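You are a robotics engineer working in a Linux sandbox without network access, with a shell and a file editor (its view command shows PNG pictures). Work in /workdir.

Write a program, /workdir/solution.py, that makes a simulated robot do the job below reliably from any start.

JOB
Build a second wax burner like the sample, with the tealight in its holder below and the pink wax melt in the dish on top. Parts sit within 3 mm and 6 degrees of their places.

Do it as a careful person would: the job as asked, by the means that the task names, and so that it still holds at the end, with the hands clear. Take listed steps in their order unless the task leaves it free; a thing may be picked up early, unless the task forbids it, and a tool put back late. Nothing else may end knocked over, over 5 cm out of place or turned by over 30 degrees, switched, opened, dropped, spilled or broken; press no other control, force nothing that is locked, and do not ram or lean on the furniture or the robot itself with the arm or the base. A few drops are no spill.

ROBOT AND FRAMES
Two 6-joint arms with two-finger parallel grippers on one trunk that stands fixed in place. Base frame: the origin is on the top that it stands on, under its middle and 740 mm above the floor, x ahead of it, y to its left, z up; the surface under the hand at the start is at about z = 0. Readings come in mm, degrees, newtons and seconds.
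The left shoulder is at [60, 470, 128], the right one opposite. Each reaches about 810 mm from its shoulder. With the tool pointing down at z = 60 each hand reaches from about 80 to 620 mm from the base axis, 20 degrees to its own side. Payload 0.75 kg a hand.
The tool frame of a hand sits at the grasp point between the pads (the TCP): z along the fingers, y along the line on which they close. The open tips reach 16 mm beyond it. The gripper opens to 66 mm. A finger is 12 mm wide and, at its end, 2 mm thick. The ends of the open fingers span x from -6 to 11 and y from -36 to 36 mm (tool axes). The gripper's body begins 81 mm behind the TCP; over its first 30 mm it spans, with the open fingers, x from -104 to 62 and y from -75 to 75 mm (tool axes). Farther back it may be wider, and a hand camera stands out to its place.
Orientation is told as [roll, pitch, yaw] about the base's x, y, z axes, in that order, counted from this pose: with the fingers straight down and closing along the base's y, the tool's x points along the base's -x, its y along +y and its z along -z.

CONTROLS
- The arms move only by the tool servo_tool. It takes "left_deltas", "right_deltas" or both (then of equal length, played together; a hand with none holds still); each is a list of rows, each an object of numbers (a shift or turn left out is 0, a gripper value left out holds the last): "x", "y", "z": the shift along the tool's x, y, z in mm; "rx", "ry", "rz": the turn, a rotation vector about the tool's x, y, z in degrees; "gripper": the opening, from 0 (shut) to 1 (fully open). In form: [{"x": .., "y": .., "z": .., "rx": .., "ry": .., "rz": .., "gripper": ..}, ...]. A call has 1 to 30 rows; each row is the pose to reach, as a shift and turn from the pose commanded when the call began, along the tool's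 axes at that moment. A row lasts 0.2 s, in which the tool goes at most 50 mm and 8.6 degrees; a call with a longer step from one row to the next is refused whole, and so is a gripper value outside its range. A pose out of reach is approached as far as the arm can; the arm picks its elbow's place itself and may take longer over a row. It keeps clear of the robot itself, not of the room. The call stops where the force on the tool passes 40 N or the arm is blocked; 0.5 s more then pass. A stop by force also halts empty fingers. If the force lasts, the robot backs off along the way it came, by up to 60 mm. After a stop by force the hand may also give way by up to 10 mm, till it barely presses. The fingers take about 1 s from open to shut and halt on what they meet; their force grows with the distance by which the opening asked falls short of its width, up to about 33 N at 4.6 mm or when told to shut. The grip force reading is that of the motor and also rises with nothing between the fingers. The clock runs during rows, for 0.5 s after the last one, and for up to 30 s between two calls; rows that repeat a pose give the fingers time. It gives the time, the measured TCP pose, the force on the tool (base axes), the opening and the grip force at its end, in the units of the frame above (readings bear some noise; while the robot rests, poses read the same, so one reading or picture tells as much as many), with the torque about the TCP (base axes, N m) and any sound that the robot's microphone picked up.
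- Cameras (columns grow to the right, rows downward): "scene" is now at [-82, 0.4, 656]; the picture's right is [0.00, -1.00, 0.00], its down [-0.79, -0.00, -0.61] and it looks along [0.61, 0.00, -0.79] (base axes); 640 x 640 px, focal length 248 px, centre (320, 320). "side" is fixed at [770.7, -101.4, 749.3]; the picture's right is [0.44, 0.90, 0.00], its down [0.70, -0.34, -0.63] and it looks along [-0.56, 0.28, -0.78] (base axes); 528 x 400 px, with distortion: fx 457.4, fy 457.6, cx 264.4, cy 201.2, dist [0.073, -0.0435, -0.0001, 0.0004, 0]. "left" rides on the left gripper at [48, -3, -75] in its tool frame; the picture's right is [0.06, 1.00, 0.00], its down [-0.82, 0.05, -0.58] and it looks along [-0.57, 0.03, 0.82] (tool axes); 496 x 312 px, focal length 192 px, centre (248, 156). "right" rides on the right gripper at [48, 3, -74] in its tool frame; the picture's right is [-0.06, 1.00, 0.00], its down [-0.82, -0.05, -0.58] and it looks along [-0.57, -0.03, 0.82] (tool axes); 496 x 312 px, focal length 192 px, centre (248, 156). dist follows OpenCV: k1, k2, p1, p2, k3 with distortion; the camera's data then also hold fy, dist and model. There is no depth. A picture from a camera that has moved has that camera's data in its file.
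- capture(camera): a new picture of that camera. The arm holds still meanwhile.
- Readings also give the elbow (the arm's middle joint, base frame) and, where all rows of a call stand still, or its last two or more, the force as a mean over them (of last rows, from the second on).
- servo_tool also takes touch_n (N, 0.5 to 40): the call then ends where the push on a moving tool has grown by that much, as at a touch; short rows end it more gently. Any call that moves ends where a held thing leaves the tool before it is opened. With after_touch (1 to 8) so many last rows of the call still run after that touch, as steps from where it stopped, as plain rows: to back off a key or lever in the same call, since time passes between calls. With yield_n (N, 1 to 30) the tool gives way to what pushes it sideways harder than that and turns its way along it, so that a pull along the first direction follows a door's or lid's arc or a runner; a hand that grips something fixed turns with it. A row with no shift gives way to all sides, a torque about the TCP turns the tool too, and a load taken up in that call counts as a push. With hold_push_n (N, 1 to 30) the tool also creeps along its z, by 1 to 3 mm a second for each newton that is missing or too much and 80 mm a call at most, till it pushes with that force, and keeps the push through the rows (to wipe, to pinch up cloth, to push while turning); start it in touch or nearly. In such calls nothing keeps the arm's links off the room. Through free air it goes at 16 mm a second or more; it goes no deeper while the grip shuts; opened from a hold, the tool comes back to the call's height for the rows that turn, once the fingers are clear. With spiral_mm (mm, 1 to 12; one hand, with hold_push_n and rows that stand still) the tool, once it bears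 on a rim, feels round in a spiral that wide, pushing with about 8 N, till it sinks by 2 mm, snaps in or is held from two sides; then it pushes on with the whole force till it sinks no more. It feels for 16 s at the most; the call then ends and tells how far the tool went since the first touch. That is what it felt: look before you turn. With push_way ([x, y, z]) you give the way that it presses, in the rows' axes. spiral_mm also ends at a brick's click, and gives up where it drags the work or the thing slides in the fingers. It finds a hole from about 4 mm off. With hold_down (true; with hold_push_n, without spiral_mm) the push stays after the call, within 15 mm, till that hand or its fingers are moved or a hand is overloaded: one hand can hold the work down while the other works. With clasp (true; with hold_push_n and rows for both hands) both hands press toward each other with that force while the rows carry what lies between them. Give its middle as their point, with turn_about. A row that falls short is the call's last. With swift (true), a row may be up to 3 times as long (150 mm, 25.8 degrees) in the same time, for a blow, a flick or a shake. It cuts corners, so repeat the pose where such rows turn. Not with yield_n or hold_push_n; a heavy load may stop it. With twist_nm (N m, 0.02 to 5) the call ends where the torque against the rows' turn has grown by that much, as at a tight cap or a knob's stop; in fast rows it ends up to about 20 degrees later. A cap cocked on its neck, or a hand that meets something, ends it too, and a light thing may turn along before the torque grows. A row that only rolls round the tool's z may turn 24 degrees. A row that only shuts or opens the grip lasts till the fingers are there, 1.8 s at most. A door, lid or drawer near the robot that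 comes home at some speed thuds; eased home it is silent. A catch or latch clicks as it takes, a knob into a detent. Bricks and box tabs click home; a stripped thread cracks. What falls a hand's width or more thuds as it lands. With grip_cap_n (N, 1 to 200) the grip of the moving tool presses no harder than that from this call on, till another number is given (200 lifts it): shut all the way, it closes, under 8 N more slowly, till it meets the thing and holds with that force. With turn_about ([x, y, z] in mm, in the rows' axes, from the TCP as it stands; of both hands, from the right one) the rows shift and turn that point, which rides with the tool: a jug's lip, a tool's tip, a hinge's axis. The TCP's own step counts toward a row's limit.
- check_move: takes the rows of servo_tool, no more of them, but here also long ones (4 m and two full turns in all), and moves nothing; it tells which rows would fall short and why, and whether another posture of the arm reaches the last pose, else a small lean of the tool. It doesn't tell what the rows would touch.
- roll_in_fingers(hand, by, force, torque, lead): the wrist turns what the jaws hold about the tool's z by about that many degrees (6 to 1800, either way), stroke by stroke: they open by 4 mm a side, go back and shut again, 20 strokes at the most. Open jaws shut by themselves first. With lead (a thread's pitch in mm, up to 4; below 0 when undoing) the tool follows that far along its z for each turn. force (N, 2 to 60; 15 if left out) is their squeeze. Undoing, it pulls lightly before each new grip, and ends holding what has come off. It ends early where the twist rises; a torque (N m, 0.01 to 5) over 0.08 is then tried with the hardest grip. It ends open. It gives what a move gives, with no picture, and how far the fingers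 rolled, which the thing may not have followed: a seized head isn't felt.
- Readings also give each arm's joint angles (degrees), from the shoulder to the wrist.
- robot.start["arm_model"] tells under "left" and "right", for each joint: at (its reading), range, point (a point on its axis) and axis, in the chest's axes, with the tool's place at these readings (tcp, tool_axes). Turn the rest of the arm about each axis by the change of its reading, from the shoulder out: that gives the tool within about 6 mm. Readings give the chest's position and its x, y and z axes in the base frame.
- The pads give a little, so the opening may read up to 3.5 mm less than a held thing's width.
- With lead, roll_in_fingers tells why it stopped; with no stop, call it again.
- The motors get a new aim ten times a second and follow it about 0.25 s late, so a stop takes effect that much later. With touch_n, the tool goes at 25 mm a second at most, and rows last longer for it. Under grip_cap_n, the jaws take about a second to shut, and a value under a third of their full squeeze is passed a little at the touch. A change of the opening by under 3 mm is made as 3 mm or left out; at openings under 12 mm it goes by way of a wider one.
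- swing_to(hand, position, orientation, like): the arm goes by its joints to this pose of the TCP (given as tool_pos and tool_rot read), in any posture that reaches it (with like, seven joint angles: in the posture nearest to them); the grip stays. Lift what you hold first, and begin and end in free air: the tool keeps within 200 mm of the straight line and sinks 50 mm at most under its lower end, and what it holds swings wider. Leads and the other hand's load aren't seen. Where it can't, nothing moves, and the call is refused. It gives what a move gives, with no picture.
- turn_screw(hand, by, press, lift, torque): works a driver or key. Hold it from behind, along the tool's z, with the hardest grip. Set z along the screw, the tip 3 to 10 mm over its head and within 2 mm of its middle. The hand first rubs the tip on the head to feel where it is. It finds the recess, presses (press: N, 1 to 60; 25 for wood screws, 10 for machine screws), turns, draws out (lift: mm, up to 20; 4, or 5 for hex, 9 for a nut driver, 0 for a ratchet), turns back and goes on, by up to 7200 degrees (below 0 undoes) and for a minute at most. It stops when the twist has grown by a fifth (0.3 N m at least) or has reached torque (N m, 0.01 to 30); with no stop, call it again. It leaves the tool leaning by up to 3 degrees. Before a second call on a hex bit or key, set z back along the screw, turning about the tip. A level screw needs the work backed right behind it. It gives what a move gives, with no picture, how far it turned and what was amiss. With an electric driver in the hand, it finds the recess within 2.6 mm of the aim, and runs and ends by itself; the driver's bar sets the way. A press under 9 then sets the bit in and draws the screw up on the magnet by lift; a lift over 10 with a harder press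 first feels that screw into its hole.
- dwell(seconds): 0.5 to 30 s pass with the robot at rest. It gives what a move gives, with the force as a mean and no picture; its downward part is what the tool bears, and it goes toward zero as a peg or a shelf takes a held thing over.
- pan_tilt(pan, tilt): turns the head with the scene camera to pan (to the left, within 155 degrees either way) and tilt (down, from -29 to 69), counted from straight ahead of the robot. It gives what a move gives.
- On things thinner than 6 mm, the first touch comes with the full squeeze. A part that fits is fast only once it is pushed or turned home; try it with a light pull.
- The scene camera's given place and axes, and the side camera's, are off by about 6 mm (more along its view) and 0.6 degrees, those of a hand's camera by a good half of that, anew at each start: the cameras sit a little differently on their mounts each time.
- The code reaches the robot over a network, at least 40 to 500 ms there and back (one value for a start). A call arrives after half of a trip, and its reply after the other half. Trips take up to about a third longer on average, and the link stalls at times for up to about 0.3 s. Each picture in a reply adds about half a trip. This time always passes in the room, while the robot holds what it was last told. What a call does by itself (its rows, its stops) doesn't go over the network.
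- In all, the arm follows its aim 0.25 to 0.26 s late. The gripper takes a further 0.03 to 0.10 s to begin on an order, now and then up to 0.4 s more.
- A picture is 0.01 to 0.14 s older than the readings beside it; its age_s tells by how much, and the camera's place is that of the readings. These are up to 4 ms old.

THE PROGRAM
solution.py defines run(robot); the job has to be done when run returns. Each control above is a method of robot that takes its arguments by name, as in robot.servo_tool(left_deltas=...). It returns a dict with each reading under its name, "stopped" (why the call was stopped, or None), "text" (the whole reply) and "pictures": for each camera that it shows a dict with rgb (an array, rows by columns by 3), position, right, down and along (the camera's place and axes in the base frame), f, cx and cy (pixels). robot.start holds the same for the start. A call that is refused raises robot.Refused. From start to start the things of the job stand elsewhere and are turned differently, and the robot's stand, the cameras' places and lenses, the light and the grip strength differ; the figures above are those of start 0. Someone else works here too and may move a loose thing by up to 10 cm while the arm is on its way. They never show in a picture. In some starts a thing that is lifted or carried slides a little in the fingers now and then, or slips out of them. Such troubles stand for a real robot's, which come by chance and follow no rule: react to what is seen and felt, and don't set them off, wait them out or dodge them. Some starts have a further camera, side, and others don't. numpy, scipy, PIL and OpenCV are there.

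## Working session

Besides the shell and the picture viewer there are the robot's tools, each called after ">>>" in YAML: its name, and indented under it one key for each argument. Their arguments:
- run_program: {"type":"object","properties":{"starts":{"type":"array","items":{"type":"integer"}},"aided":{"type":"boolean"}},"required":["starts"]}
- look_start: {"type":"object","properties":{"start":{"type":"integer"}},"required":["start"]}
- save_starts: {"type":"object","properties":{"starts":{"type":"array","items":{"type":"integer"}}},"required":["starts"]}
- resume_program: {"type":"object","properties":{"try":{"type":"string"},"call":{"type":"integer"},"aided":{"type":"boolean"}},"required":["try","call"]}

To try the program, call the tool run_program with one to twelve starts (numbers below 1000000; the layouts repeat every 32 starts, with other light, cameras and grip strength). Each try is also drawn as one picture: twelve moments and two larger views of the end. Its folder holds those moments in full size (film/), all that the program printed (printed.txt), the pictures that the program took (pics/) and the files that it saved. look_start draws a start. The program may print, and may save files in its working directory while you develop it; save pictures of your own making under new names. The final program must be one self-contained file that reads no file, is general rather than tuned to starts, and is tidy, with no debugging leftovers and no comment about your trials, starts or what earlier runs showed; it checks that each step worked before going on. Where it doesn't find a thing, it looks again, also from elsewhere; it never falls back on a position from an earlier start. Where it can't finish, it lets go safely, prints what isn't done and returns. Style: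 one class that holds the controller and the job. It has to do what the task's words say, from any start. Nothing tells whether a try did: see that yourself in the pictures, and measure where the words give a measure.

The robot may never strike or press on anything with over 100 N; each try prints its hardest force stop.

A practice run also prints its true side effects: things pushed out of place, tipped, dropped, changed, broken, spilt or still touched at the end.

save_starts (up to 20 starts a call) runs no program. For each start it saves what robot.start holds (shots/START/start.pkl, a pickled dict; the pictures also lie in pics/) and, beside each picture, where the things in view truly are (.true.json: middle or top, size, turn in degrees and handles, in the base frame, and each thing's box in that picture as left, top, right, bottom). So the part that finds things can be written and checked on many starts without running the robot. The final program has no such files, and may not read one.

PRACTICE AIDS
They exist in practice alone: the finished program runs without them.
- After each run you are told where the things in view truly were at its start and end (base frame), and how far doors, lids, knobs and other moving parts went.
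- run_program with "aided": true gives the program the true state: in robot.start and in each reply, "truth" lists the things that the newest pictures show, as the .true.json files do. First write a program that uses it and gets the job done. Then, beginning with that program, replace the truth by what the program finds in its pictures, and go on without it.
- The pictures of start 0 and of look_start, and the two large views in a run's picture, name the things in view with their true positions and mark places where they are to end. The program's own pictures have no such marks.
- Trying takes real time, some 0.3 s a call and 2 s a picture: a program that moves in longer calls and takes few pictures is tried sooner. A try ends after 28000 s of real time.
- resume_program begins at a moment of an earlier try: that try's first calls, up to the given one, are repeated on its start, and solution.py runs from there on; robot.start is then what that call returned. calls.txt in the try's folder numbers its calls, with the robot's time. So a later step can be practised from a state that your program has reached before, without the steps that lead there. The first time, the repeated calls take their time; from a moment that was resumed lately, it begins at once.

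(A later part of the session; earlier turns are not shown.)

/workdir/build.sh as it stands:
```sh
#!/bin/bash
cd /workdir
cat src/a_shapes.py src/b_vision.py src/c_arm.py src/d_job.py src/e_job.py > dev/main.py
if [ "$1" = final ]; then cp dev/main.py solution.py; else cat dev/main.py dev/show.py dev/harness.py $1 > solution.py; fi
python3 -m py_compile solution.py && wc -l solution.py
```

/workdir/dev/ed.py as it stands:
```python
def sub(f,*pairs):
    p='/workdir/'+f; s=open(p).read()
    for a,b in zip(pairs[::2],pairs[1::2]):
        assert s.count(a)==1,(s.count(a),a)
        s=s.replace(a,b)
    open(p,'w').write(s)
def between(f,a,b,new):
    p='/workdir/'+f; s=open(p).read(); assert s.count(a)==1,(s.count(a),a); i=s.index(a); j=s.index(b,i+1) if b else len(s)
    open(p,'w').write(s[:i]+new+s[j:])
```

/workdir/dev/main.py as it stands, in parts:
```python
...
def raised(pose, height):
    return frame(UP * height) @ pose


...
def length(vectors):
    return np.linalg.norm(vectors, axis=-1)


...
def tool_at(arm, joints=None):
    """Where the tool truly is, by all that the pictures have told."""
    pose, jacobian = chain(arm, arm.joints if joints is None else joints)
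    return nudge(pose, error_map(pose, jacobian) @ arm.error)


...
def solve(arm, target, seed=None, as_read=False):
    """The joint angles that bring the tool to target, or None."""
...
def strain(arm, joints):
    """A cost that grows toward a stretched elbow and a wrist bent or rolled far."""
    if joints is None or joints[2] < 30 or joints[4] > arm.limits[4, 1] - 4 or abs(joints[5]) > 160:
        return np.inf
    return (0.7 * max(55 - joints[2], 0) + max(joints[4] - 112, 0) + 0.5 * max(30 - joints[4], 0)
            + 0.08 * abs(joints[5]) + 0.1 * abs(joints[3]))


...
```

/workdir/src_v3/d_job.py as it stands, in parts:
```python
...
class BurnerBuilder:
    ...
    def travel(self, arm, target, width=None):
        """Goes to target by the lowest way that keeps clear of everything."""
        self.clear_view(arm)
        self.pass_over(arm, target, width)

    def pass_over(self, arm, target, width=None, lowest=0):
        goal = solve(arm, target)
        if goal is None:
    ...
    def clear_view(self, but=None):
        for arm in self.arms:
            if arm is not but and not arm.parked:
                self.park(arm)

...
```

```bash
cd /workdir && sed -n 1,360p src/e_job.py
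```

```text
    # ------------------------------------------------------------ seeing

    def picture(self, camera):
        return self.robot.capture(camera=camera)['pictures'][camera]

    def scenery(self, arm=None):
        """The bodies whose edges are fitted, and those that only hide things."""
        known = [part for part in (self.base, *self.parts) if part.pose is not None
                 and (not part.held or arm is not None and part is arm.load)]
        return ([self.board, *self.sample[:3], *(part for part in known if part.sighted)],
                [*self.sample[3:], *(part for part in known if not part.sighted)])

    def survey(self):
        """Takes the hands out of the way and finds the board and the loose parts."""
        for arm in self.arms:
            self.follow(arm, self.sweep(arm, [arm.joints, self.lifted(arm, arm.joints, 260)]), OPEN)
            self.park(arm)
        self.find_board()
        for part in sorted(self.parts, key=lambda part: -part.shape.radius):
            if part.pose is None:
                self.search(self.overview, part, thorough=False)

    def find_board(self):
        """Finds the board with the head camera and makes its frame the working frame."""
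        for pan in (None, 0, 30, -30):
            if pan is not None:
                self.robot.pan_tilt(pan=pan, tilt=55)
            picture = self.picture('scene')
            boards = board_guesses(make_view(picture, camera_pose(picture), np.eye(4), None))
            views = [self.head_view(picture, inverse(board)) for board in boards]
            view = max(views, key=lambda view: view.hits, default=None)
            if views and view.hits > max(200, 0.5 * view.samples):
                midway = frame(eye_of(view) / 2)
                board = camera_pose(picture) @ inverse(view.tool)
                level = aligned(board @ midway, UP) @ inverse(midway)
                room = inverse(raised(level, -level[2, 3]))
                for arm in self.arms:
                    arm.root = room @ inverse(self.room) @ arm.root
                    arm.error_doubt += arm.calibrated * np.diag(0.4 * ERROR_SPREAD) ** 2
                self.room, self.overview = room, view
                return
        raise RuntimeError('the kit board was not found')

    def head_view(self, picture, room):
        doubt = np.diag(np.square([12, 12, 10, 0.8, 0.8, 1.2]))
        view = make_view(picture, room @ camera_pose(picture), np.eye(4), doubt)
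        return fit(view, *self.scenery())[0]

    def calibrate(self, arm):
        """Before an arm's first task: finds where its camera sits from the outline of the
        fingers, then its readings' error and its colour cast from above the board."""
        outward = (self.base.pose[:3, 3] - shoulder_of(arm)) * [1, 1, 0]
        yaw = np.degrees(np.arctan2(outward[1], outward[0]))
        spot = shoulder_of(arm) * [1, 1, 0] + unit(outward) * min(length(outward), 440) + UP * 190
        self.travel(arm, frame(spot, (0, 0, yaw)) @ DOWN, OPEN)
        steps = [mount_error(self.robot.start['pictures'][arm.name], arm.mount,
                             self.robot.start[arm.name + '_width'])]
        for width in (40, OPEN):
            self.grip(arm, width)
            steps.append(mount_error(self.picture(arm.name), arm.mount, arm.width))
        arm.mount, arm.calibrated = nudge(arm.mount, np.median(steps, 0)), True
        arm.cast = colour_cast(self.look(arm))

    def look(self, arm):
        """Takes a picture with the hand and corrects the hand's pose and the parts' by it."""
        read, jacobian = chain(arm, arm.joints)
        since = gap(chain(arm, arm.seen_at)[0], read)
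        kept = np.ones(len(ERROR_SPREAD))
        kept[-6:] = np.exp(-(length(since[:3]) + 3 * length(since[3:]) + 5) / 120)
        fresh = ERROR_SPREAD ** 2 * (1 - kept ** 2 + 0.003 * (1 - kept[-1]))
        arm.error, arm.seen_at = arm.error * kept, arm.joints
        arm.error_doubt = arm.error_doubt * np.outer(kept, kept) + np.diag(fresh)
        mapping = error_map(read, jacobian)
        doubt = mapping @ arm.error_doubt @ mapping.T
        bodies, screens = self.scenery(arm)
        if arm.load is not None:
            arm.load.pose = arm.load.grasp
        picture = self.picture(arm.name)
        start = make_view(picture, tool_at(arm), arm.mount, doubt, arm.width, arm.cast)
        view, fitted = best_fit(start, bodies, screens)
        if view.hits > max(25, 0.3 * view.samples):
            gain = arm.error_doubt @ mapping.T @ np.linalg.inv(doubt)
            arm.error = arm.error + gain @ (gap(read, view.tool) - mapping @ arm.error)
            arm.error_doubt = arm.error_doubt - gain @ (doubt - view.doubt) @ gain.T
        view.tool = tool_at(arm)
        for body, found in zip(bodies, fitted):
            body.match, body.seen = found.match, found.seen
        whole = self.shows([body for body in bodies if body.built])
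        for body, found in zip(bodies, fitted):
            if body.spread is not None and (whole if body.built else self.shows([body])):
                body.pose = rested(body.shape, found.pose) if body.spread is LEANING else found.pose
                body.swell = found.swell
        return view

    @staticmethod
    def shows(bodies, share=0.55):
        """Whether the last picture showed these bodies where they are thought to be."""
        seen = sum(body.seen for body in bodies)
        return seen >= 20 and sum(body.seen * body.match for body in bodies) > share * seen

    # Each of the next three yields poses to try for a part, with their doubt and a bias.

    def likely_poses(self, view, part):
        """Where it was, in its seat if it was near there, or, for a leg, in any empty hole."""
        last = part.source if part.pose is None else part.pose
        if view.width is None or last is None:
            return
        if part.host is not None and part.host.built:
            seat = self.seat_of(part)
            if length((last - seat)[:2, 3]) < 50:
                yield seat, IN_SEAT * (2 if part.shape is MELT else 1), 0.04
                yield seat, LET_GO, -0.02
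        if part.pose is not None and part.sighted:
            yield part.pose, LET_GO, -0.03
        if part.shape is LEG:
            legs = [leg for leg in self.parts if leg.shape is LEG]
            taken = [leg.pose for leg in legs if leg is not part and leg.pose is not None]
            for hole in (*map(frame, LEGS_AT), *map(self.seat_of, legs)):
                if all(length((hole - pose)[:3, 3]) > 10 for pose in taken):
                    yield hole, IN_SEAT, 0

    def resting_poses(self, view, part):
        """Flat on the table or the board, or leaning over the board's edge."""
        eye, form = eye_of(view), part.shape
        foot = form.tubes[0][1]
        for point, turn in product(self.patches(view, part), unlike_turns(form)):
            def on_ray(height):
                return eye + (point - eye) * (height - eye[2]) / (point[2] - eye[2])

            beyond, outward = board_edge(point)
            for level in [0] * int(beyond > 0) + [BOARD_TOP] * int(beyond < 12):
                yield frame(on_ray(level + form.height) - UP * form.height, turn), ROUGH, 0
            if -12 < beyond < foot + 10 and view.width is not None:
                for lean in np.radians([13, 21, 29]):
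                    axis = UP * np.cos(lean) + outward * np.sin(lean)
                    top = on_ray(foot * np.sin(lean) + form.height * axis[2])
                    pose = aligned(frame(top - axis * form.height, turn), axis)
                    yield pose, ROUGH + LEANING, -0.01

    def fallen_poses(self, view, part):
        """On top of other things, tilted, or on its side."""
        form, eye, cloud = part.shape, eye_of(view), self.obstacles([part])
        if form is LEG:
            ways = [(point, turn) for point, turn in rods(view, self.others(part))
                    if self.unchecked(view, part, point)]
        else:
            tilts = (15, 35) if form is RING else (20, 40, 65, 90)
            turns = [frame(), *(tipped(*way) for way in product(tilts, range(0, 360, 45)))]
            spins = [frame(turn=spin) for spin in unlike_turns(form)]
            points = self.patches(view, part)[:3] if view.width is not None and part.host else []
            ways = [(point, turn @ spin) for point, turn, spin in product(points, turns, spins)]
        for point, turn in ways:
            level = tilt_of(turn) < 1 or form is LEG and abs(tilt_of(turn) - 90) < 1
            spread = ROUGH + (IN_SEAT if level else 2 * LET_GO)
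            yield come_to_rest(form, turn, eye, point, cloud), spread, -0.02 if level else -0.08

    def patches(self, view, part):
        points = [] if part.shape is LEG else blobs(view, part.shape, 5)
        return [point for point in points if self.unchecked(view, part, point)]

    def unchecked(self, view, part, point):
        """Whether a place may hold the part: the head offers none that a hand found empty."""
        empty = part.not_at if view.width is None else []
        return (length((point - self.room[:3, 3])[:2]) > 70
                and all(length((point - spot)[:2]) > 25 for spot in empty))

    def others(self, part):
        """The bodies that may hide a part or be mistaken for it."""
        return [body for body in sum(self.scenery(), [])
                if body is not part and not (part is self.base and body.built)]

    def search(self, view, part, thorough=True):
        """Looks for a part anywhere in a view. Returns whether it was found."""
        others, near = self.others(part), view.width is not None
        best, best_score = None, 0.5 if not near else 0.71 if thorough else 0.85
        samples = len(outline(part.shape, np.full(3, 200)))
        steady = copy(view)
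        steady.doubt = np.zeros((6, 6))
        for poses in (self.likely_poses, self.resting_poses, self.fallen_poses)[:2 + thorough]:
            for pose, spread, score in poses(view, part):
                found = fit(steady, [thing(part.name, part.shape, pose, spread)], others)[1][0]
                grounded = poses == self.resting_poses
                apart_from = others if grounded else self.sample
                if any(self.overlap(found, other) for other in apart_from):
                    continue
                if grounded and (tilt_of(found.pose) > 7) == (spread is ROUGH):
                    continue
                score += (0.65 * found.match * min(1, found.seen / (0.55 * samples))
                          + 0.35 * colour_share(view, found, others)
                          - max(board_edge(found.pose[:3, 3])[0] - 130, 0) / 1000)
                if grounded:
                    score -= 0.03 * near * misfit(part.shape, found.pose)
                elif score > best_score and poses == self.fallen_poses:
                    score -= 0.04 * unrest(part.shape, found.pose, self.obstacles([part]))
                if score > best_score:
                    best, best_score = found, score
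            if best_score > (0.96 if part.shape is LEG else 0.85):
                break
        if best is not None:
            part.pose, part.match, part.seen = best.pose, best.match, best.seen
            part.sighted = near and length(best.pose[:3, 3] - eye_of(view)) < 340
            self.classify(part)
        return best is not None

    @staticmethod
    def overlap(body, other):
        """Whether a body lies within the outline of another one that stands on the ground."""
        apart = length((body.pose - other.pose)[:2, 3])
        return other.shape.radius > 0 and apart < body.shape.radius + other.shape.radius - 8

    def classify(self, part):
        """Notes whether a part is in its seat, on the ground, or on something else."""
        form = part.shape
        if part is self.base:
            part.pose = rested(form, self.snapped(part, part.source, part.pose))
            for other in self.built():
                other.pose, other.sighted = self.seat_of(other), part.sighted
            return
        part.built = part.host.built
        if part.built:
            miss = gap(self.snapped(part, part.pose, self.seat_of(part)), part.pose)
            part.built = (length(miss[:2]) < (8 if form is MELT else 2.5) and length(miss[3:]) < 5
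                          and abs(miss[2]) < max(2.5, 0.35 * part.depth))
        resting = rested(form, part.pose)
        level = tilt_of(resting) < 1 or abs(tilt_of(resting) - 90) < 1
        if part.built:
            part.pose = raised(aligned(part.pose, UP), -miss[2])
            part.spread = UPRIGHT if form is LEG else SEATED
        elif abs((resting - part.pose)[2, 3]) < 3.5 and (level or misfit(form, resting) < 8):
            part.pose, part.spread = resting, AT_REST if level else LEANING
        else:
            part.spread = IN_SEAT if tilt_of(part.pose) < 1.5 else LET_GO

    def lose(self, part):
        part.source, part.pose, part.sighted = part.pose, None, False
        if part is self.base:
            for other in self.built():
                other.pose = None
        else:
            part.built = False

    def refind(self, view, part):
        """Finds a part anew in a view that ought to show it, else counts it as lost."""
        if self.search(view, part):
            return
        if not part.sighted:
            part.not_at.append(middle_of(part.shape, part.pose))
        self.lose(part)
        raise RuntimeError(f'the {part.name} is not where it was')

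    def audit(self, view):
        """Finds anew what was built in but does not show in its place."""
        if not self.base.sighted:
            return
        if self.base.seen > 60 and not self.shows([self.base, *self.built()], 0.4):
            self.lose(self.base)
            raise RuntimeError('the base is not where it was')
        for part in self.built():
            if part.seen > 60 and part.match < 0.35:
                self.refind(view, part)

    def built(self):
        return [part for part in self.parts if part.built]

    def inspect(self, point, distance):
        """Points an empty hand at a place from some distance. Returns its view, or None."""
        cloud, best = self.obstacles(), (np.inf, None, None)
        for arm, lean in product(self.arms, (0, 15, 30, 45, 58)):
            hold = tipped(-lean, 0) @ DOWN @ frame((0, 0, -distance))
            cost, tool = self.best_turn(arm, frame(point), hold, 30, [OPEN], cloud, 0)
            cost += 0.5 * lean + 15 * arm.parked
            if cost < best[0] and arm.load is None:
                best = cost, arm, tool
        _, arm, tool = best
        if arm is None:
            return None
        if not arm.calibrated:
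            self.calibrate(arm)
        self.travel(arm, tool, OPEN)
        return self.look(arm)

    def sight(self, part):
        """Has a close look at a part that only the head has seen, and at its neighbours."""
        point = middle_of(part.shape, part.pose)
        close = 70 + 1.5 * max(part.shape.radius, 28)
        view = self.inspect(point, close) or self.inspect(point, 190)
        if view is None:
            part.not_at.append(point)
            self.lose(part)
            raise RuntimeError(f'no hand can look at the {part.name}')
        for other in sorted(self.parts, key=lambda other: -other.shape.radius):
            if other is not part and other.pose is not None and not (other.sighted or other.built):
                if length(other.pose[:3, 3] - point) < 130:
                    self.search(view, other, thorough=False)
        self.refind(view, part)

    def find(self, part):
        """Looks for a missing part where it was last, with the head, then from many places.
        Where the base is missing, the whole board may have moved."""
        last = np.zeros(3) if part.source is None else part.source[:3, 3] * [1, 1, 0]
        if part.source is not None and part is not self.base:
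            view = self.inspect(last, 200)
            if view is not None and self.search(view, part):
                return
        self.clear_view()
        if part is self.base:
            self.find_board()
        for pan, tilt in ((0, 55), (35, 62), (-35, 62)):
            self.robot.pan_tilt(pan=pan, tilt=tilt)
            if self.search(self.head_view(self.picture('scene'), self.room), part):
                return
        places = ground_grid((-420, -130), (700, 400), 130.0, 0.0).reshape(-1, 3)
        for place in places[np.argsort(length(places - last))]:
            view = self.inspect(place, 200)
            if view is not None and self.search(view, part):
                return
        part.steps = MOST_STEPS
        raise RuntimeError(f'the {part.name} was not found')

    # ------------------------------------------------------------ planning

    @staticmethod
    def holds(part, toppled, spot):
        """Ways to hold a part: a cost, the hand's lean and the tool's pose in the part's frame.
        What has toppled is taken aslant, near the fingertips, so that it can be set upright.
        A leg that is only to be laid down elsewhere may be taken anywhere along its length."""
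        leans = (42, 52, 62, -42, -52) if toppled else (0, 12, -12, 22, -22, 32, 42, 52)
        heights = part.tips
        if part.shape is LEG and spot is not None:
            leans, heights = (90, 70, 110, 55, 125), (46, 62, 30, 81, 13)
        for lean, (rank, tips) in product(leans, enumerate(heights)):
            tool = tipped(-lean, 0) @ DOWN @ frame(-PAD - 3 * toppled * UP)
            tool = raised(tool, tips - carry(tool, FINGER[:2])[:, 2].min())
            cost = 12 * rank + (0 if toppled else 0.6 * abs(lean) + max(lean - 32, 0))
            if part.shape is RING:
                wall = frame(turn=(0, 0, 30)) @ frame((RING.radius - part.span / 2, 0, 0))
                for side in (90, -90):
                    yield cost, lean, wall @ frame(turn=(0, 0, side)) @ tool
            else:
                yield cost, lean, tool

    @staticmethod
    def openings(part, pose):
        """The openings that the fingers pass as they take a part, the widest first.
        A fallen leg may lie in a narrow gap."""
        spare = 8 if part.shape is LEG and tilt_of(pose) > 50 else 20
        return np.linspace(min(OPEN, part.span + spare), part.span, 3)

    @staticmethod
    def best_turn(arm, pose, hold, pitch, widths, cloud, rise, turning=0):
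        """The cost and the tool's pose for a hold on something at pose, at the best of its turns.
        The hand must be able to come to it, to work its fingers there and to rise from it.
        Turning is the cost of any turn but the given one."""
        outward = unit((pose[:3, 3] - shoulder_of(arm)) * [1, 1, 0])
        tools = [pose @ frame(turn=(0, 0, turn)) @ hold for turn in range(0, 360, pitch or 15)]
        best = np.inf, None
        for tool in sorted(tools, key=lambda tool: tool[:3, 0] @ outward):
            if 0.07 * angle_between(-tool[:3, 0] * [1, 1, 0], outward) > best[0]:
                break
            corners = hand_corners(tool, widths[0])
```

```bash
cd /workdir && sed -n 361,700p src/e_job.py
```

```text
            ground = height_over_ground(corners, 2)
            if ground < 1.2 or not within_reach(arm, tool):
                continue
            near = cloud[cloud[:, 2] > corners[:, 2].min() - 2]
            ways = [backed(tool, way) for way in (0, 20, 45, rise + 15)] + [raised(tool, rise)]
            room = min(hand_clearance(way, widths[0], near) for way in ways)
            cost = 2.5 * max(14 - room, 0) + 6 * max(5 - ground, 0) + 60 * max(0.8 + tool[2, 2], 0)
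            cost += turning * (tool is not tools[0])
            if (room > 0 and cost < best[0]
                    and all(hand_clearance(tool, width, near) > 0 for width in widths[1:])):
                joints = solve(arm, tool)
                if joints is not None:
                    cost += max(strain(arm, solve(arm, way, joints)) for way in (tool, *ways[2:]))
                    if cost < best[0]:
                        best = cost, tool
        return best

    def seat_of(self, part):
        """A part's place on its host. The melt has play there and goes toward the base's axis."""
        inward = (self.base.pose - part.host.pose)[:3, 3] * [1, 1, 0]
        return frame(0.6 * inward * (part.shape is MELT)) @ aligned(part.host.pose, UP) @ part.seat

    @staticmethod
    def entry(part, hold, spot):
        """How deep a held part has to go down, and how much of that it has to fall because
        the fingertips have no room."""
        if spot is not None:
            return part.depth if part.shape is LEG else 3, 0
        tips = carry(hold, np.vstack([finger_outline(part.span, side)[:2] for side in (-1, 1)]))
        return part.depth, float(np.clip(part.depth - tips[:, 2].min() - part.dip, 0, part.depth))

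    def delivery(self, arm, part, hold, spot, cloud):
        """The cost and the tool's pose for letting a part go in its seat, or at a spot."""
        depth, fall = self.entry(part, hold, spot)
        goal = raised(self.seat_of(part), fall) if spot is None else spot
        return self.best_turn(arm, goal, hold, part.shape.pitch, [part.span + 8], cloud,
                              depth - fall + self.leeway(part), turning=10 * (part.shape is RING))

    def plan(self, part, start, spot=None):
        """The cheapest way for one arm to take a part from start to its seat (or to spot)."""
        cloud, best = self.obstacles([part]), Record(cost=np.inf, spot=spot)
        beside = self.obstacles([part, part.host if spot is None else None])
        toppled = tilt_of(start) > 50
        starts = [start]
        if part.shape is LEG and toppled:
            starts.append(start @ frame(UP * LEG.height, (0, 180, 0)))
        holds = self.holds(part, toppled, spot)
        for (cost, lean, hold), arm, start in product(holds, self.arms, starts):
            cost += part.fuss * abs(lean) * (spot is None)
            cost += 15 * part.failed.count((arm.name, lean))
            if cost < best.cost:
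                extra, tool = self.best_turn(arm, start, hold, part.shape.pitch,
                                             self.openings(part, start), cloud,
                                             part.depth + self.leeway(part) + 5)
                cost += extra
            if cost < best.cost:
                cost += self.delivery(arm, part, inverse(start) @ tool, spot, beside)[0]
            if cost < best.cost:
                vars(best).update(cost=cost, arm=arm, tool=tool, lean=lean, start=start)
        return best

    def free_spots(self, part, first):
        """Bare, flat places with room all round, where arm first and the one nearest to the
        base reach with ease. Only the table between the board and the robot is trusted.
        A leg is to lie there in line with the arm."""
        form = part.shape
        cloud, radius = self.obstacles([part]), max(form.radius, 0.4 * form.height)
        spots = ground_grid((-340, -260), (600, 540), 20.0, 0.0).reshape(-1, 3)
        spots[:, 2] = ground_under(spots)
        spots = spots[(np.abs(spots[:, 1]) < BOARD_HALF[1])
                      | (spots[:, 1] * (self.room[1, 3] - spots[:, 1]) > 0)]
        cost = 0.3 * length(spots - self.base.pose[:3, 3])
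        for arm in (first, self.nearest_arm(self.base)):
            cost += np.maximum(np.abs(length((spots - shoulder_of(arm))[:, :2]) - 350) - 100, 0)
        heights = cloud[:, 2]
        margin = np.where(heights > BOARD_TOP + 1, 30, 10) + np.clip(heights / 2 - 15, 0, 60)
        taken = []
        for spot in spots[np.argsort(cost)]:
            if ((length((cloud - spot)[:, :2]) - margin).min() > radius
                    and all(length(spot - other) > 45 for other in taken)
                    and (spot[2] > 0 or bare(self.overview, spot, radius + 25))):
                taken.append(spot)
                outward = (spot - shoulder_of(first)) * [1, 1, 0]
                lying = aligned(frame(spot + UP * form.radius), outward)
                yield lying @ frame(-UP * form.height / 2) if form is LEG else frame(spot)
                if len(taken) == 8:
                    return

    def nearest_arm(self, part):
        return min(self.arms, key=lambda arm: length(shoulder_of(arm) - part.pose[:3, 3]))

    def choose(self, part):
        """The plan for a part's next move: to its seat, or to a spot where a better hold or
        the other arm can take it. Its cost is infinite where there is none."""
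        direct = self.plan(part, part.pose)
        if direct.cost > (55 if part.shape is not LEG else 150):
            for spot in self.free_spots(part, self.nearest_arm(part)):
                first = self.plan(part, part.pose, spot)
                if first.cost < direct.cost - 10 and self.plan(part, spot).cost < direct.cost - 20:
                    return first
        return direct

    # ------------------------------------------------------------ handling

    @staticmethod
    def snapped(part, pose, goal):
        """The goal, turned about its axis to be nearest to pose as far as the part allows."""
        turn, pitch = gap(goal, aligned(pose, goal[:3, 2]))[3:] @ goal[:3, 2], part.shape.pitch
        return goal @ frame(turn=(0, 0, pitch * round(turn / pitch) if pitch else turn))

    def pick(self, plan, part):
        """Takes a part and lifts it clear."""
        arm, part.pose, part.hold = plan.arm, plan.start, (plan.arm.name, plan.lean)

        def aim(distance):
            turned = self.snapped(part, plan.start, part.pose)
            return backed(turned @ inverse(plan.start) @ plan.tool, distance)

        above, opening = self.overhang(part), self.openings(part, part.pose)[0]
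        self.travel(arm, aim(above + 22), opening)
        try:
            for distance in (above, 0, 0):
                view = self.look(arm)
                if not self.shows([part], 0.7):
                    self.refind(view, part)
                moved = gap(plan.tool, aim(0))
                if length(moved[:3]) > 10 or length(moved[3:]) > 10 or part.built:
                    raise RuntimeError(f'the {part.name} lies otherwise than was thought')
                if length(gap(tool_at(arm), aim(distance))[:3]) > 1.8:
                    self.settle(arm, aim(distance), 1.3)
            self.grip(arm, 0, part.squeeze)
            if not -5 < arm.width - part.span < 2.5:
                part.failed.append(part.hold)
                self.grip(arm, opening)
                self.lose(part)
                raise RuntimeError(f'the fingers missed the {part.name}')
        except RuntimeError:
            self.line(arm, backed(plan.tool, above + 22))
            raise
        tool = tool_at(arm)
        centred = gap(tool, aim(0))[:3] @ tool[:3, 1] * tool[:3, 1]
        part.source, part.goal = part.pose, plan.spot
        part.pose = part.grasp = inverse(tool) @ frame(-centred) @ part.pose
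        part.held, part.spread, arm.load = True, IN_HAND, part
        self.line(arm, raised(tool, part.depth + self.leeway(part) + 5), 6, free=False)
        self.check_load(arm)

    @staticmethod
    def overhang(part):
        """How far the hand has to draw back for its tips to be clear of a part."""
        return part.shape.height - part.tips[0] + 10

    @staticmethod
    def leeway(part):
        """The room that is left under a held part: enough for it to slide to the fingertips."""
        return max(part.shape.height - part.tips[0], 15)

    def feel_load(self, arm):
        """Notices by the opening where a load has left the fingers."""
        part = arm.load
        if part is not None and arm.width < part.span - 7:
            part.pose, part.held, arm.load = tool_at(arm) @ part.pose, False, None
            self.lose(part)
            self.withdraw(arm, 30)
            raise RuntimeError(f'the {part.name} slipped out of the fingers')

    def check_load(self, arm):
        """Looks at what the hand holds, and finds it anew if it has slid in the fingers."""
        part = arm.load
        view = self.look(arm)
        guesses = []
        if part.shape is LEG and slide_of(view, part) > 7:
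            guesses.append((part.pose @ frame(-UP * slide_of(view, part)), 0))
        if part.match < 0.88 or length((part.pose - part.grasp)[:3, 3]) > 2:
            guesses += [(frame(PAD, (0, turn, 0)) @ frame(-PAD) @ part.pose, lead)
                        for turn, lead in ((0, 0.04), (18, 0.12), (-18, 0.12))]
        steady, guess = copy(view), copy(part)
        steady.doubt, guess.spread = np.zeros((6, 6)), SLID
        for guess.pose, lead in guesses:
            found = fit(steady, [guess])[1][0]
            if found.seen >= 20 and found.match > max(part.match + lead, 0.7):
                part.pose, part.grasp, part.match = found.pose, found.pose, found.match
        self.audit(view)

    @staticmethod
    def ready(part):
        return all(other.built for other in (part.host, *part.after))

    def put(self, arm):
        """Brings the load to its seat, else to a free spot, else back; sets it down, lets go."""
        part = arm.load
        goals = [part.goal] * (part.goal is not None or self.ready(part))
        for spot in chained(goals, self.free_spots(part, arm)):
            cloud = self.obstacles([part.host if spot is None else None])
            tool = self.delivery(arm, part, inverse(part.pose), spot, cloud)[1]
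            if tool is not None:
                break
        else:
            spot, tool = part.source, part.source @ inverse(part.pose)

        def goal():
            return self.seat_of(part) if spot is None else spot

        def aim(height, aside):
            turned = self.snapped(part, tool_at(arm) @ part.pose, goal())
            return frame(aside + UP * height) @ turned @ inverse(part.pose)

        def offset():
            return (tool_at(arm) @ part.pose - goal())[:3, 3]

        def line_up(height, aside):
            for _ in range(4):
                self.settle(arm, aim(height, aside), 1.0, part.pose[:3, 3])
                self.check_load(arm)
                if length((offset() - aside)[:2]) < (1.1 if spot is None else 3):
                    break

        depth, fall = self.entry(part, inverse(part.pose), spot)
        self.travel(arm, raised(tool, depth - fall + self.leeway(part)))
        self.check_load(arm)
        # An arm that presses down gives way outward, so it aims a little short.
        outward = unit((tool[:3, 3] - shoulder_of(arm)) * [1, 1, 0])
        for aside in np.outer((-0.5, -1.4, 0, 1.2, -2.5, -0.5, 3), outward):
            line_up(depth + 4, aside)
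            depth, fall = self.entry(part, inverse(part.pose), spot)
            self.line(arm, aim(fall if fall else -2, aside), 3, free=False)
            self.check_load(arm)
            if spot is not None or offset()[2] < fall + 0.55 * (depth - fall):
                break
            self.line(arm, raised(tool_at(arm), depth + 6 - offset()[2]), 5, free=False)
        else:
            part.failed.append(part.hold)
            part.goal = next(self.free_spots(part, arm), part.source)
            raise RuntimeError(f'the {part.name} does not go in')
        if spot is None and part.shape is MELT and length(offset()[:2]) > 1.1:
            line_up(fall, aside)
        self.release(arm, self.snapped(part, tool_at(arm) @ part.pose, goal()), fall)
        self.judge(arm, part)

    def release(self, arm, expected, fall):
        """Opens the fingers and draws back."""
        part = arm.load
        part.pose, part.held, part.spread, arm.load = expected, False, LET_GO, None
        self.grip(arm, min(OPEN, arm.width + 5 if fall else part.span + 8))
        self.line(arm, raised(tool_at(arm), 10), 5, free=False)
        self.withdraw(arm, self.overhang(part) + 10)

    def withdraw(self, arm, distance):
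        """Draws the hand back, and up till the fingers have room to open wide."""
        tool, cloud = backed(tool_at(arm), distance), self.obstacles()
        self.line(arm, tool)
        for rise in range(0, 80, 10):
            if hand_clearance(raised(tool, rise), OPEN, cloud) > 6:
                if rise:
                    self.line(arm, raised(tool, rise))
                self.grip(arm, OPEN)
                return

    def judge(self, arm, part):
        """Looks at how a part has come to lie, and notes whether it is in its seat."""
        view = self.look(arm)
        self.refind(view, part)
        self.audit(view)

    # ------------------------------------------------------------ the order of work

    def locate(self, part):
        """Takes a step toward knowing where a part is. Returns False if none is needed."""
        if part.sighted:
            return False
        part.steps += 1
        if part.pose is None:
            self.find(part)
        else:
            self.sight(part)
        return True

    def advance(self):
        """Takes the next step of the work. Returns False where none is left."""
        if not self.base.sighted:
            return self.base.steps < MOST_STEPS and self.locate(self.base)
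        for arm in self.arms:
            if arm.load is not None:
                arm.load.steps += 1
                if arm.load.steps > MOST_STEPS:
                    arm.load.goal = arm.load.source
                if arm.load.steps > MOST_STEPS + 3:
                    return False
                self.put(arm)
                return True
        due = [part for part in self.parts
               if not part.built and part.steps < MOST_STEPS and self.ready(part)]
        for part in due:
            if self.locate(part):
                return True
            plan = self.choose(part)
            if plan.cost < np.inf:
                part.steps += 1
                if plan.arm.calibrated:
                    self.pick(plan, part)
                else:
                    self.calibrate(plan.arm)
                return True
        return False

    def let_go(self, arm):
        """Lowers what a hand still holds till it touches down, and opens the fingers."""
        tool = tool_at(arm)
        down = tool[:3, :3].T @ -UP * (tool[2, 3] + 10)
        rows = [dict(zip('xyz', (down * share).tolist())) for share in np.linspace(0, 1, 31)[1:]]
        self.take_readings(self.robot.servo_tool(**{arm.name + '_deltas': rows}, touch_n=8))
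        arm.order = arm.joints
        self.release(arm, tool_at(arm) @ arm.load.pose, 0)

    def attempt(self, step, *arguments):
        """Takes a step and returns what it does. Trouble is reported, and gives None."""
        try:
            return step(*arguments)
        except (RuntimeError, np.linalg.LinAlgError, self.robot.Refused) as trouble:
            print(f'Trouble: {trouble}')
            return None

    def run(self):
        self.attempt(self.survey)
        for _ in range(MOST_STEPS * len(self.parts)):
            if self.overview is None or self.attempt(self.advance) is False:
                break
        for arm in self.arms:
            if arm.load is not None:
                self.attempt(self.let_go, arm)
            if not arm.parked:
                self.attempt(self.park, arm)
        missing = [part.name for part in self.parts if not part.built]
        print('Not done: ' + ', '.join(missing) if missing else 'The burner is built.')


def run(robot):
    BurnerBuilder(robot).run()
```

```bash
cd /workdir && cat dev/harness.py && cat dev/l.sh && ls && ls tries 2>/dev/null | tail -15
```

```text
import pickle, time, traceback, sys, builtins
np.set_printoptions(precision=1,suppress=True,linewidth=220)
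_LOG=[]; _NOTES=[]
def print(*a):
    s=' '.join(str(x) for x in a); _LOG.append(s)
    if s.startswith(('Trouble','Not','The burner','Traceback')): _NOTES.append(f'[{_R[0].n}]'+s.replace('Trouble: ',''))
_R=[None]
def _p6(T):
    z=T[:3,2]; return f'{T[:3,3]} ax({np.degrees(np.arcsin(np.clip(z[0],-1,1))):.1f},{np.degrees(np.arcsin(np.clip(z[1],-1,1))):.1f}) yaw {np.degrees(np.arctan2(T[1,0],T[0,0])):.1f}'
class _Rob:
    def __init__(s,r): s.r=r; s.start=r.start; s.Refused=r.Refused; s.n=0; s.last=r.start; s.log=[]; s.truth=None; _R[0]=s; s.first=r.start.get('truth')
    def __getattr__(s,k):
        def f(**a):
            try: o=getattr(s.r,k)(**a)
            finally: s.n+=1
            if k!='capture': s.last=o
            else: s.truth=o.get('truth')
            if o.get('stopped') or 'heard' in o.get('text','') or 'sound' in o.get('text',''): print('   !!',s.n,o.get('stopped'),[l for l in o['text'].split('\n') if 'heard' in l or 'sound' in l])
            s.log.append((k,a,{x:y for x,y in o.items() if x!='pictures'}))
            return o
        return f
_TN={'holder':'tealight holder','tealight':'white tealight','leg':'brass leg','ring':'burner ring','dish':'melt dish','melt':'pink wax melt','base':'burner base'}
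class Dev(BurnerBuilder):
    def __init__(s,robot):
        s.dump=[]; s.cur=None; s.K=None; super().__init__(_Rob(robot))
    def tr(s,name,near=None):
        T=s.robot.truth
        if not T: return None
        for t in T:
            if t['name']=='teal kit board': s.K=inverse(frame((*t['centre'][:2],0),(0,0,t['yaw'])))
        if s.K is None: return None
        c=[(carry(s.K,t['centre']),t.get('tilt')) for t in T if t['name']==_TN[name.split()[0]]]
        return min(c,key=lambda x:length(x[0]-near) if near is not None else 0) if c else None
    def picture(s,c):
        s.pic=super().picture(c); return s.pic
    def look(s,arm,*a,**k):
        t0=tool_at(arm); before=[copy(b) for b in s.scenery(arm)[0]]
        v=super().look(arm,*a,**k); B,S=s.scenery(arm)
        who=sys._getframe(1).f_code.co_name
        e=gap(chain(arm,arm.joints)[0],v.tool)
        print(f'  [{s.robot.n}] look {arm.name} {who} tool {v.tool[:3,3]} w {arm.width} corr {gap(t0,v.tool)} err {e} hits {v.hits}/{v.samples}', ' '.join(f'{b.name}:{b.match:.2f}/{b.seen}' for b in B if b.seen>15 and b.name not in('sample','board','rack')))
        c=s.cur
        if c is not None and c.pose is not None and c.host is not None and c.host.pose is not None and not c.host.held and (not c.held or c is arm.load):
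            P=pose_in(v,c); mid=carry(P,(0,0,{'tealight':11.5}.get(c.name,c.shape.height/2))); t=s.tr(c.name,mid); b=s.tr('base')
            print(f'        {c.name}', 'held '+_p6(DOWN@c.pose) if c.held else '', 'at',_p6(P),'seat miss',gap(s.snapped(c,P,s.seat_of(c)),P),'' if t is None else f'TRUE-est {t[0]-mid} tilt {t[1]}'+(f' base {b[0]-carry(s.base.pose,(0,0,9))}' if b else ''))
        im=overlay(v,B,S); cv2.putText(im,f'{s.robot.n} {who}',(4,610),0,.8,(0,255,255),2); cv2.imwrite(f'L{s.robot.n:03d}.jpg',im,[1,85])
        w=copy(v); w.rgb=None; w.tints=None; w.masked=None
        s.dump.append((s.robot.n,arm.name,who,w,t0,[(b.name,b.pose,b.spread,b.held,b.built) for b in before],[(b.name,b.pose,b.spread,b.held,b.built) for b in B]))
        return v
    def search(s,v,p,*a,**k):
        r=super().search(v,p,*a,**k); t=s.tr(p.name,p.pose[:3,3] if r else None)
        print('  search',p.name,r,_p6(p.pose) if r else '',f'{p.match:.2f}/{p.seen}','' if t is None else f'TRUE {t[0]} tilt {t[1]}'); return r
    def survey(s):
        super().survey(); print('kit',_p6(inverse(s.room)))
    def calibrate(s,arm):
        print('== calibrate',arm.name,s.robot.n); super().calibrate(arm); print('  mount',arm.name,arm.mount[:3,3])
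    def choose(s,p):
        t=time.time(); pl=super().choose(p)
        print(f'  plan {p.name}',pl.cost<np.inf and f'{pl.arm.name} cost {pl.cost:.0f} q {solve(pl.arm,pl.tool)} lean {pl.lean}','spot',None if pl.spot is None else pl.spot[:3,3],f'{time.time()-t:.1f}s'); return pl
    def head(s,what,p):
        s.cur=p; print(f'== {p.name} {what}',s.robot.n,s.robot.last['time'])
    def pick(s,plan,p): s.head('pick',p); super().pick(plan,p)
    def put(s,arm): s.head('put',arm.load); super().put(arm)
    def sight(s,p): s.head('sight',p); super().sight(p)
    def find(s,p): s.head('find',p); super().find(p)
    def judge(s,arm,p,*a,**k):
        r=super().judge(arm,p,*a,**k); print('  judged',p.name,'built' if p.built else 'loose'); return r
    def follow(s,arm,path,*a,**k):
        try: super().follow(arm,path,*a,**k)
        finally:
            if VERBOSE: print(f'  [{s.robot.n}] {sys._getframe(1).f_code.co_name}<{sys._getframe(2).f_code.co_name} n={len(path)} miss',gap(tool_at(arm,path[-1]),tool_at(arm)),'F',np.array(s.robot.last[arm.name+'_ft_force']),'w',arm.width)
    def grip(s,arm,w,*a,**k):
        super().grip(arm,w,*a,**k); print(f'  [{s.robot.n}] grip {w:.0f} -> {arm.width} force',s.robot.last[arm.name+'_grip_force'])
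    def advance(s):
        if s.robot.n>MAXCALLS: raise KeyboardInterrupt('too long')
        return super().advance()
VERBOSE=True; MAXCALLS=520
def run(robot):
    d=Dev(robot); t=time.process_time()
    try: d.run()
    except BaseException: print(traceback.format_exc())
    print('calls',d.robot.n,'time',d.robot.last['time'],'cpu',round(time.process_time()-t))
    open('log.txt','w').write('\n'.join(_LOG)+'\n')
    pickle.dump((d.dump,d.robot.log,d.room),open('dump.pkl','wb'))
    builtins.print((' | '.join(_NOTES))[-700:],_LOG[-1])
#!/bin/bash
# l.sh run from to [pattern to drop]
d=$(ls -d /workdir/runs/$1 2>/dev/null || ls -d /workdir/runs/$1*|head -1)
awk -v a=$2 -v b=$3 '{ if (match($0,/^ +\[[0-9]+\]/)) {s=substr($0,RSTART,RLENGTH); gsub(/[^0-9]/,"",s); n=s+0} if(n>=a&&n<=b) print }' $d/log.txt | grep -vE "${4:-^zzz}" | sed -E 's/ err \[[^]]*\]//; s/ seat miss \[[^]]*\]//; s/ yaw [-0-9.]+//g; s/ +/ /g; s/\[ /[/g; s/ \]/]/g; s/-0\. /0 /g; s/ 0\. / 0 /g; s/line<//; s/pass_over<//' | cut -c1-${W:-200}
__pycache__
build.sh
dev
mont.py
pics
runs
shots
solution.py
src
src_v1
src_v2
src_v3
start0
summ.py
```

```bash
cd /workdir && ls runs | tail -14 && dev/l.sh 020_start51 18 36
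```

```text
019_start86
019_start88
020_start34
020_start37
020_start38
020_start39
020_start48
020_start49
020_start50
020_start51
020_start52
020_start59
020_start62
020_start88
 [18] look right pick tool [208.4 -129.6 44.9] w 66.1 corr [0 0.4 -0.5 0 0.1 -0.] hits 164/177 holder:0.90/132
 holder at [206. -138.6 0.] ax(-0.0,-0.0) TRUE-est [1.5 2.2 0.1] tilt 0 base [0.6 -0.1 -0.]
 [19] follow<line n=3 miss [-0.8 1.7 2.9 0 0.1 0.1] F [0.7 0.9 1.] w 66.1
 [20] follow<line n=2 miss [-0.6 1.6 2.7 0 0.1 0.1] F [-0.6 1.1 1.2] w 66.1
 [21] follow<line n=2 miss [-0.5 1.6 2.5 0 0.1 0.1] F [0.1 -0.8 1.8] w 66.1
 [22] look right pick tool [205.8 -135.9 27.9] w 66.1 corr [0. -0.2 -0.7 -0.3 0 -0.1] hits 148/172 holder:0.83/132
 holder at [205.7 -138.5 0.] ax(-0.0,-0.0) TRUE-est [1.7 2.1 0.1] tilt 0 base [0.6 -0.1 -0.]
 [23] follow<line n=2 miss [0.1 1.5 1.3 -0.4 -0.1 -0.] F [-0.1 -0.2 0.7] w 66.1
 [24] follow<line n=2 miss [0.2 1.4 1.2 -0.4 -0.1 -0.1] F [0.3 -0.8 0.6] w 66.1
 [25] follow<line n=2 miss [0.2 1.4 1.1 -0.4 -0.1 -0.1] F [-0.7 0.1 0.6] w 66.1
 [26] grip 0 -> 46.4 force 31.9
 [27] follow<line n=6 miss [3.5 -1.2 -5.3 -0.2 -1. 0.4] F [0.1 -0.1 -2.4] w 46.4
 [28] look right check_load tool [209.3 -138.2 46.8] w 46.4 corr [0 0.1 0.1 0 0 0.1] hits 143/159 holder:0.87/123
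 holder held [-9.5 -0.1 -25.8] ax(23.9,-0.1) at [209.4 -139.2 19.4] ax(-1.6,-1.2) TRUE-est [1.2 2.1 -0.2] tilt 1 base [0.6 -0.1 -0.]
== holder put 28 45.7
 [30] follow<pass_over n=44 miss [2.1 -3.3 -21.1 -0.9 -1.5 0.4] F [1. 3. 0.1] w 46.4
 [31] look right check_load tool [0.7 36.8 48.9] w 46.4 corr [-1.5 3. 0.6 0.6 -0.3 0.1] hits 260/295 base:0.72/94 holder:0.93/104 ring:0.97/62
 holder held [-9.1 -0.1 -25.6] ax(21.6,0.1) at [-0.1 37.8 21.8] ax(0.1,-1.0) TRUE-est [1.4 -1.6 0.3] tilt 1 base [1.6 -0.9 -0.]
 [32] follow<line n=2 miss [0.3 -4.8 1. -0.1 -0.4 0.5] F [-0.5 1.9 -1.5] w 46.4
 [33] follow<line n=2 miss [0.4 -2.3 1.3 0 -0.2 0.1] F [0.4 -0.8 -1.5] w 46.4
 [34] follow<line n=2 miss [-0.5 -2.1 2.5 -0.3 0 0.2] F [-0.3 -2.7 -0.2] w 46.4
 [35] look right check_load tool [0.5 35.4 60.9] w 46.4 corr [-0.1 0.3 0.2 -0.2 0.1 0.1] hits 282/308 base:0.80/69 holder:0.93/124 ring:0.97/62
 holder held [-9.2 -0.1 -25.4] ax(21.8,0.0) at [-0.3 35.6 33.9] ax(0.1,0.7) TRUE-est [1.7 -1.6 0.2] tilt 1 base [1.1 -1.5 -0.]
 [36] follow<line n=2 miss [-2.7 -3.7 1.2 -0.2 0.4 0.4] F [0.2 5. -1.4] w 46.4
```

```bash
cd /workdir/dev && python3 - <<'E'
from ed import *
sub('src/d_job.py','''        """Goes to target by the lowest way that keeps clear of everything."""
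        self.clear_view(arm)
        self.pass_over(arm, target, width)

    def pass_over(self, arm, target, width=None, lowest=0):
''','''        """Goes to target or a little above it, since the arm may sag over a long way."""
        self.clear_view(arm)
        higher = raised(target, min(0.06 * length((target - tool_at(arm))[:2, 3]), 15))
        self.pass_over(arm, higher if strain(arm, solve(arm, higher)) < np.inf else target, width)

    def pass_over(self, arm, target, width=None, lowest=0):
        """Goes to target by the lowest way that keeps clear of everything."""
''')
E
cd /workdir && ./build.sh && awk 'length>100' src/*.py; grep -n "def travel" -A8 src/d_job.py
```

```text
1851 solution.py
185:    def travel(self, arm, target, width=None):
186-        """Goes to target or a little above it, since the arm may sag over a long way."""
187-        self.clear_view(arm)
188-        higher = raised(target, min(0.06 * length((target - tool_at(arm))[:2, 3]), 15))
189-        self.pass_over(arm, higher if strain(arm, solve(arm, higher)) < np.inf else target, width)
190-
191-    def pass_over(self, arm, target, width=None, lowest=0):
192-        """Goes to target by the lowest way that keeps clear of everything."""
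193-        goal = solve(arm, target)
```

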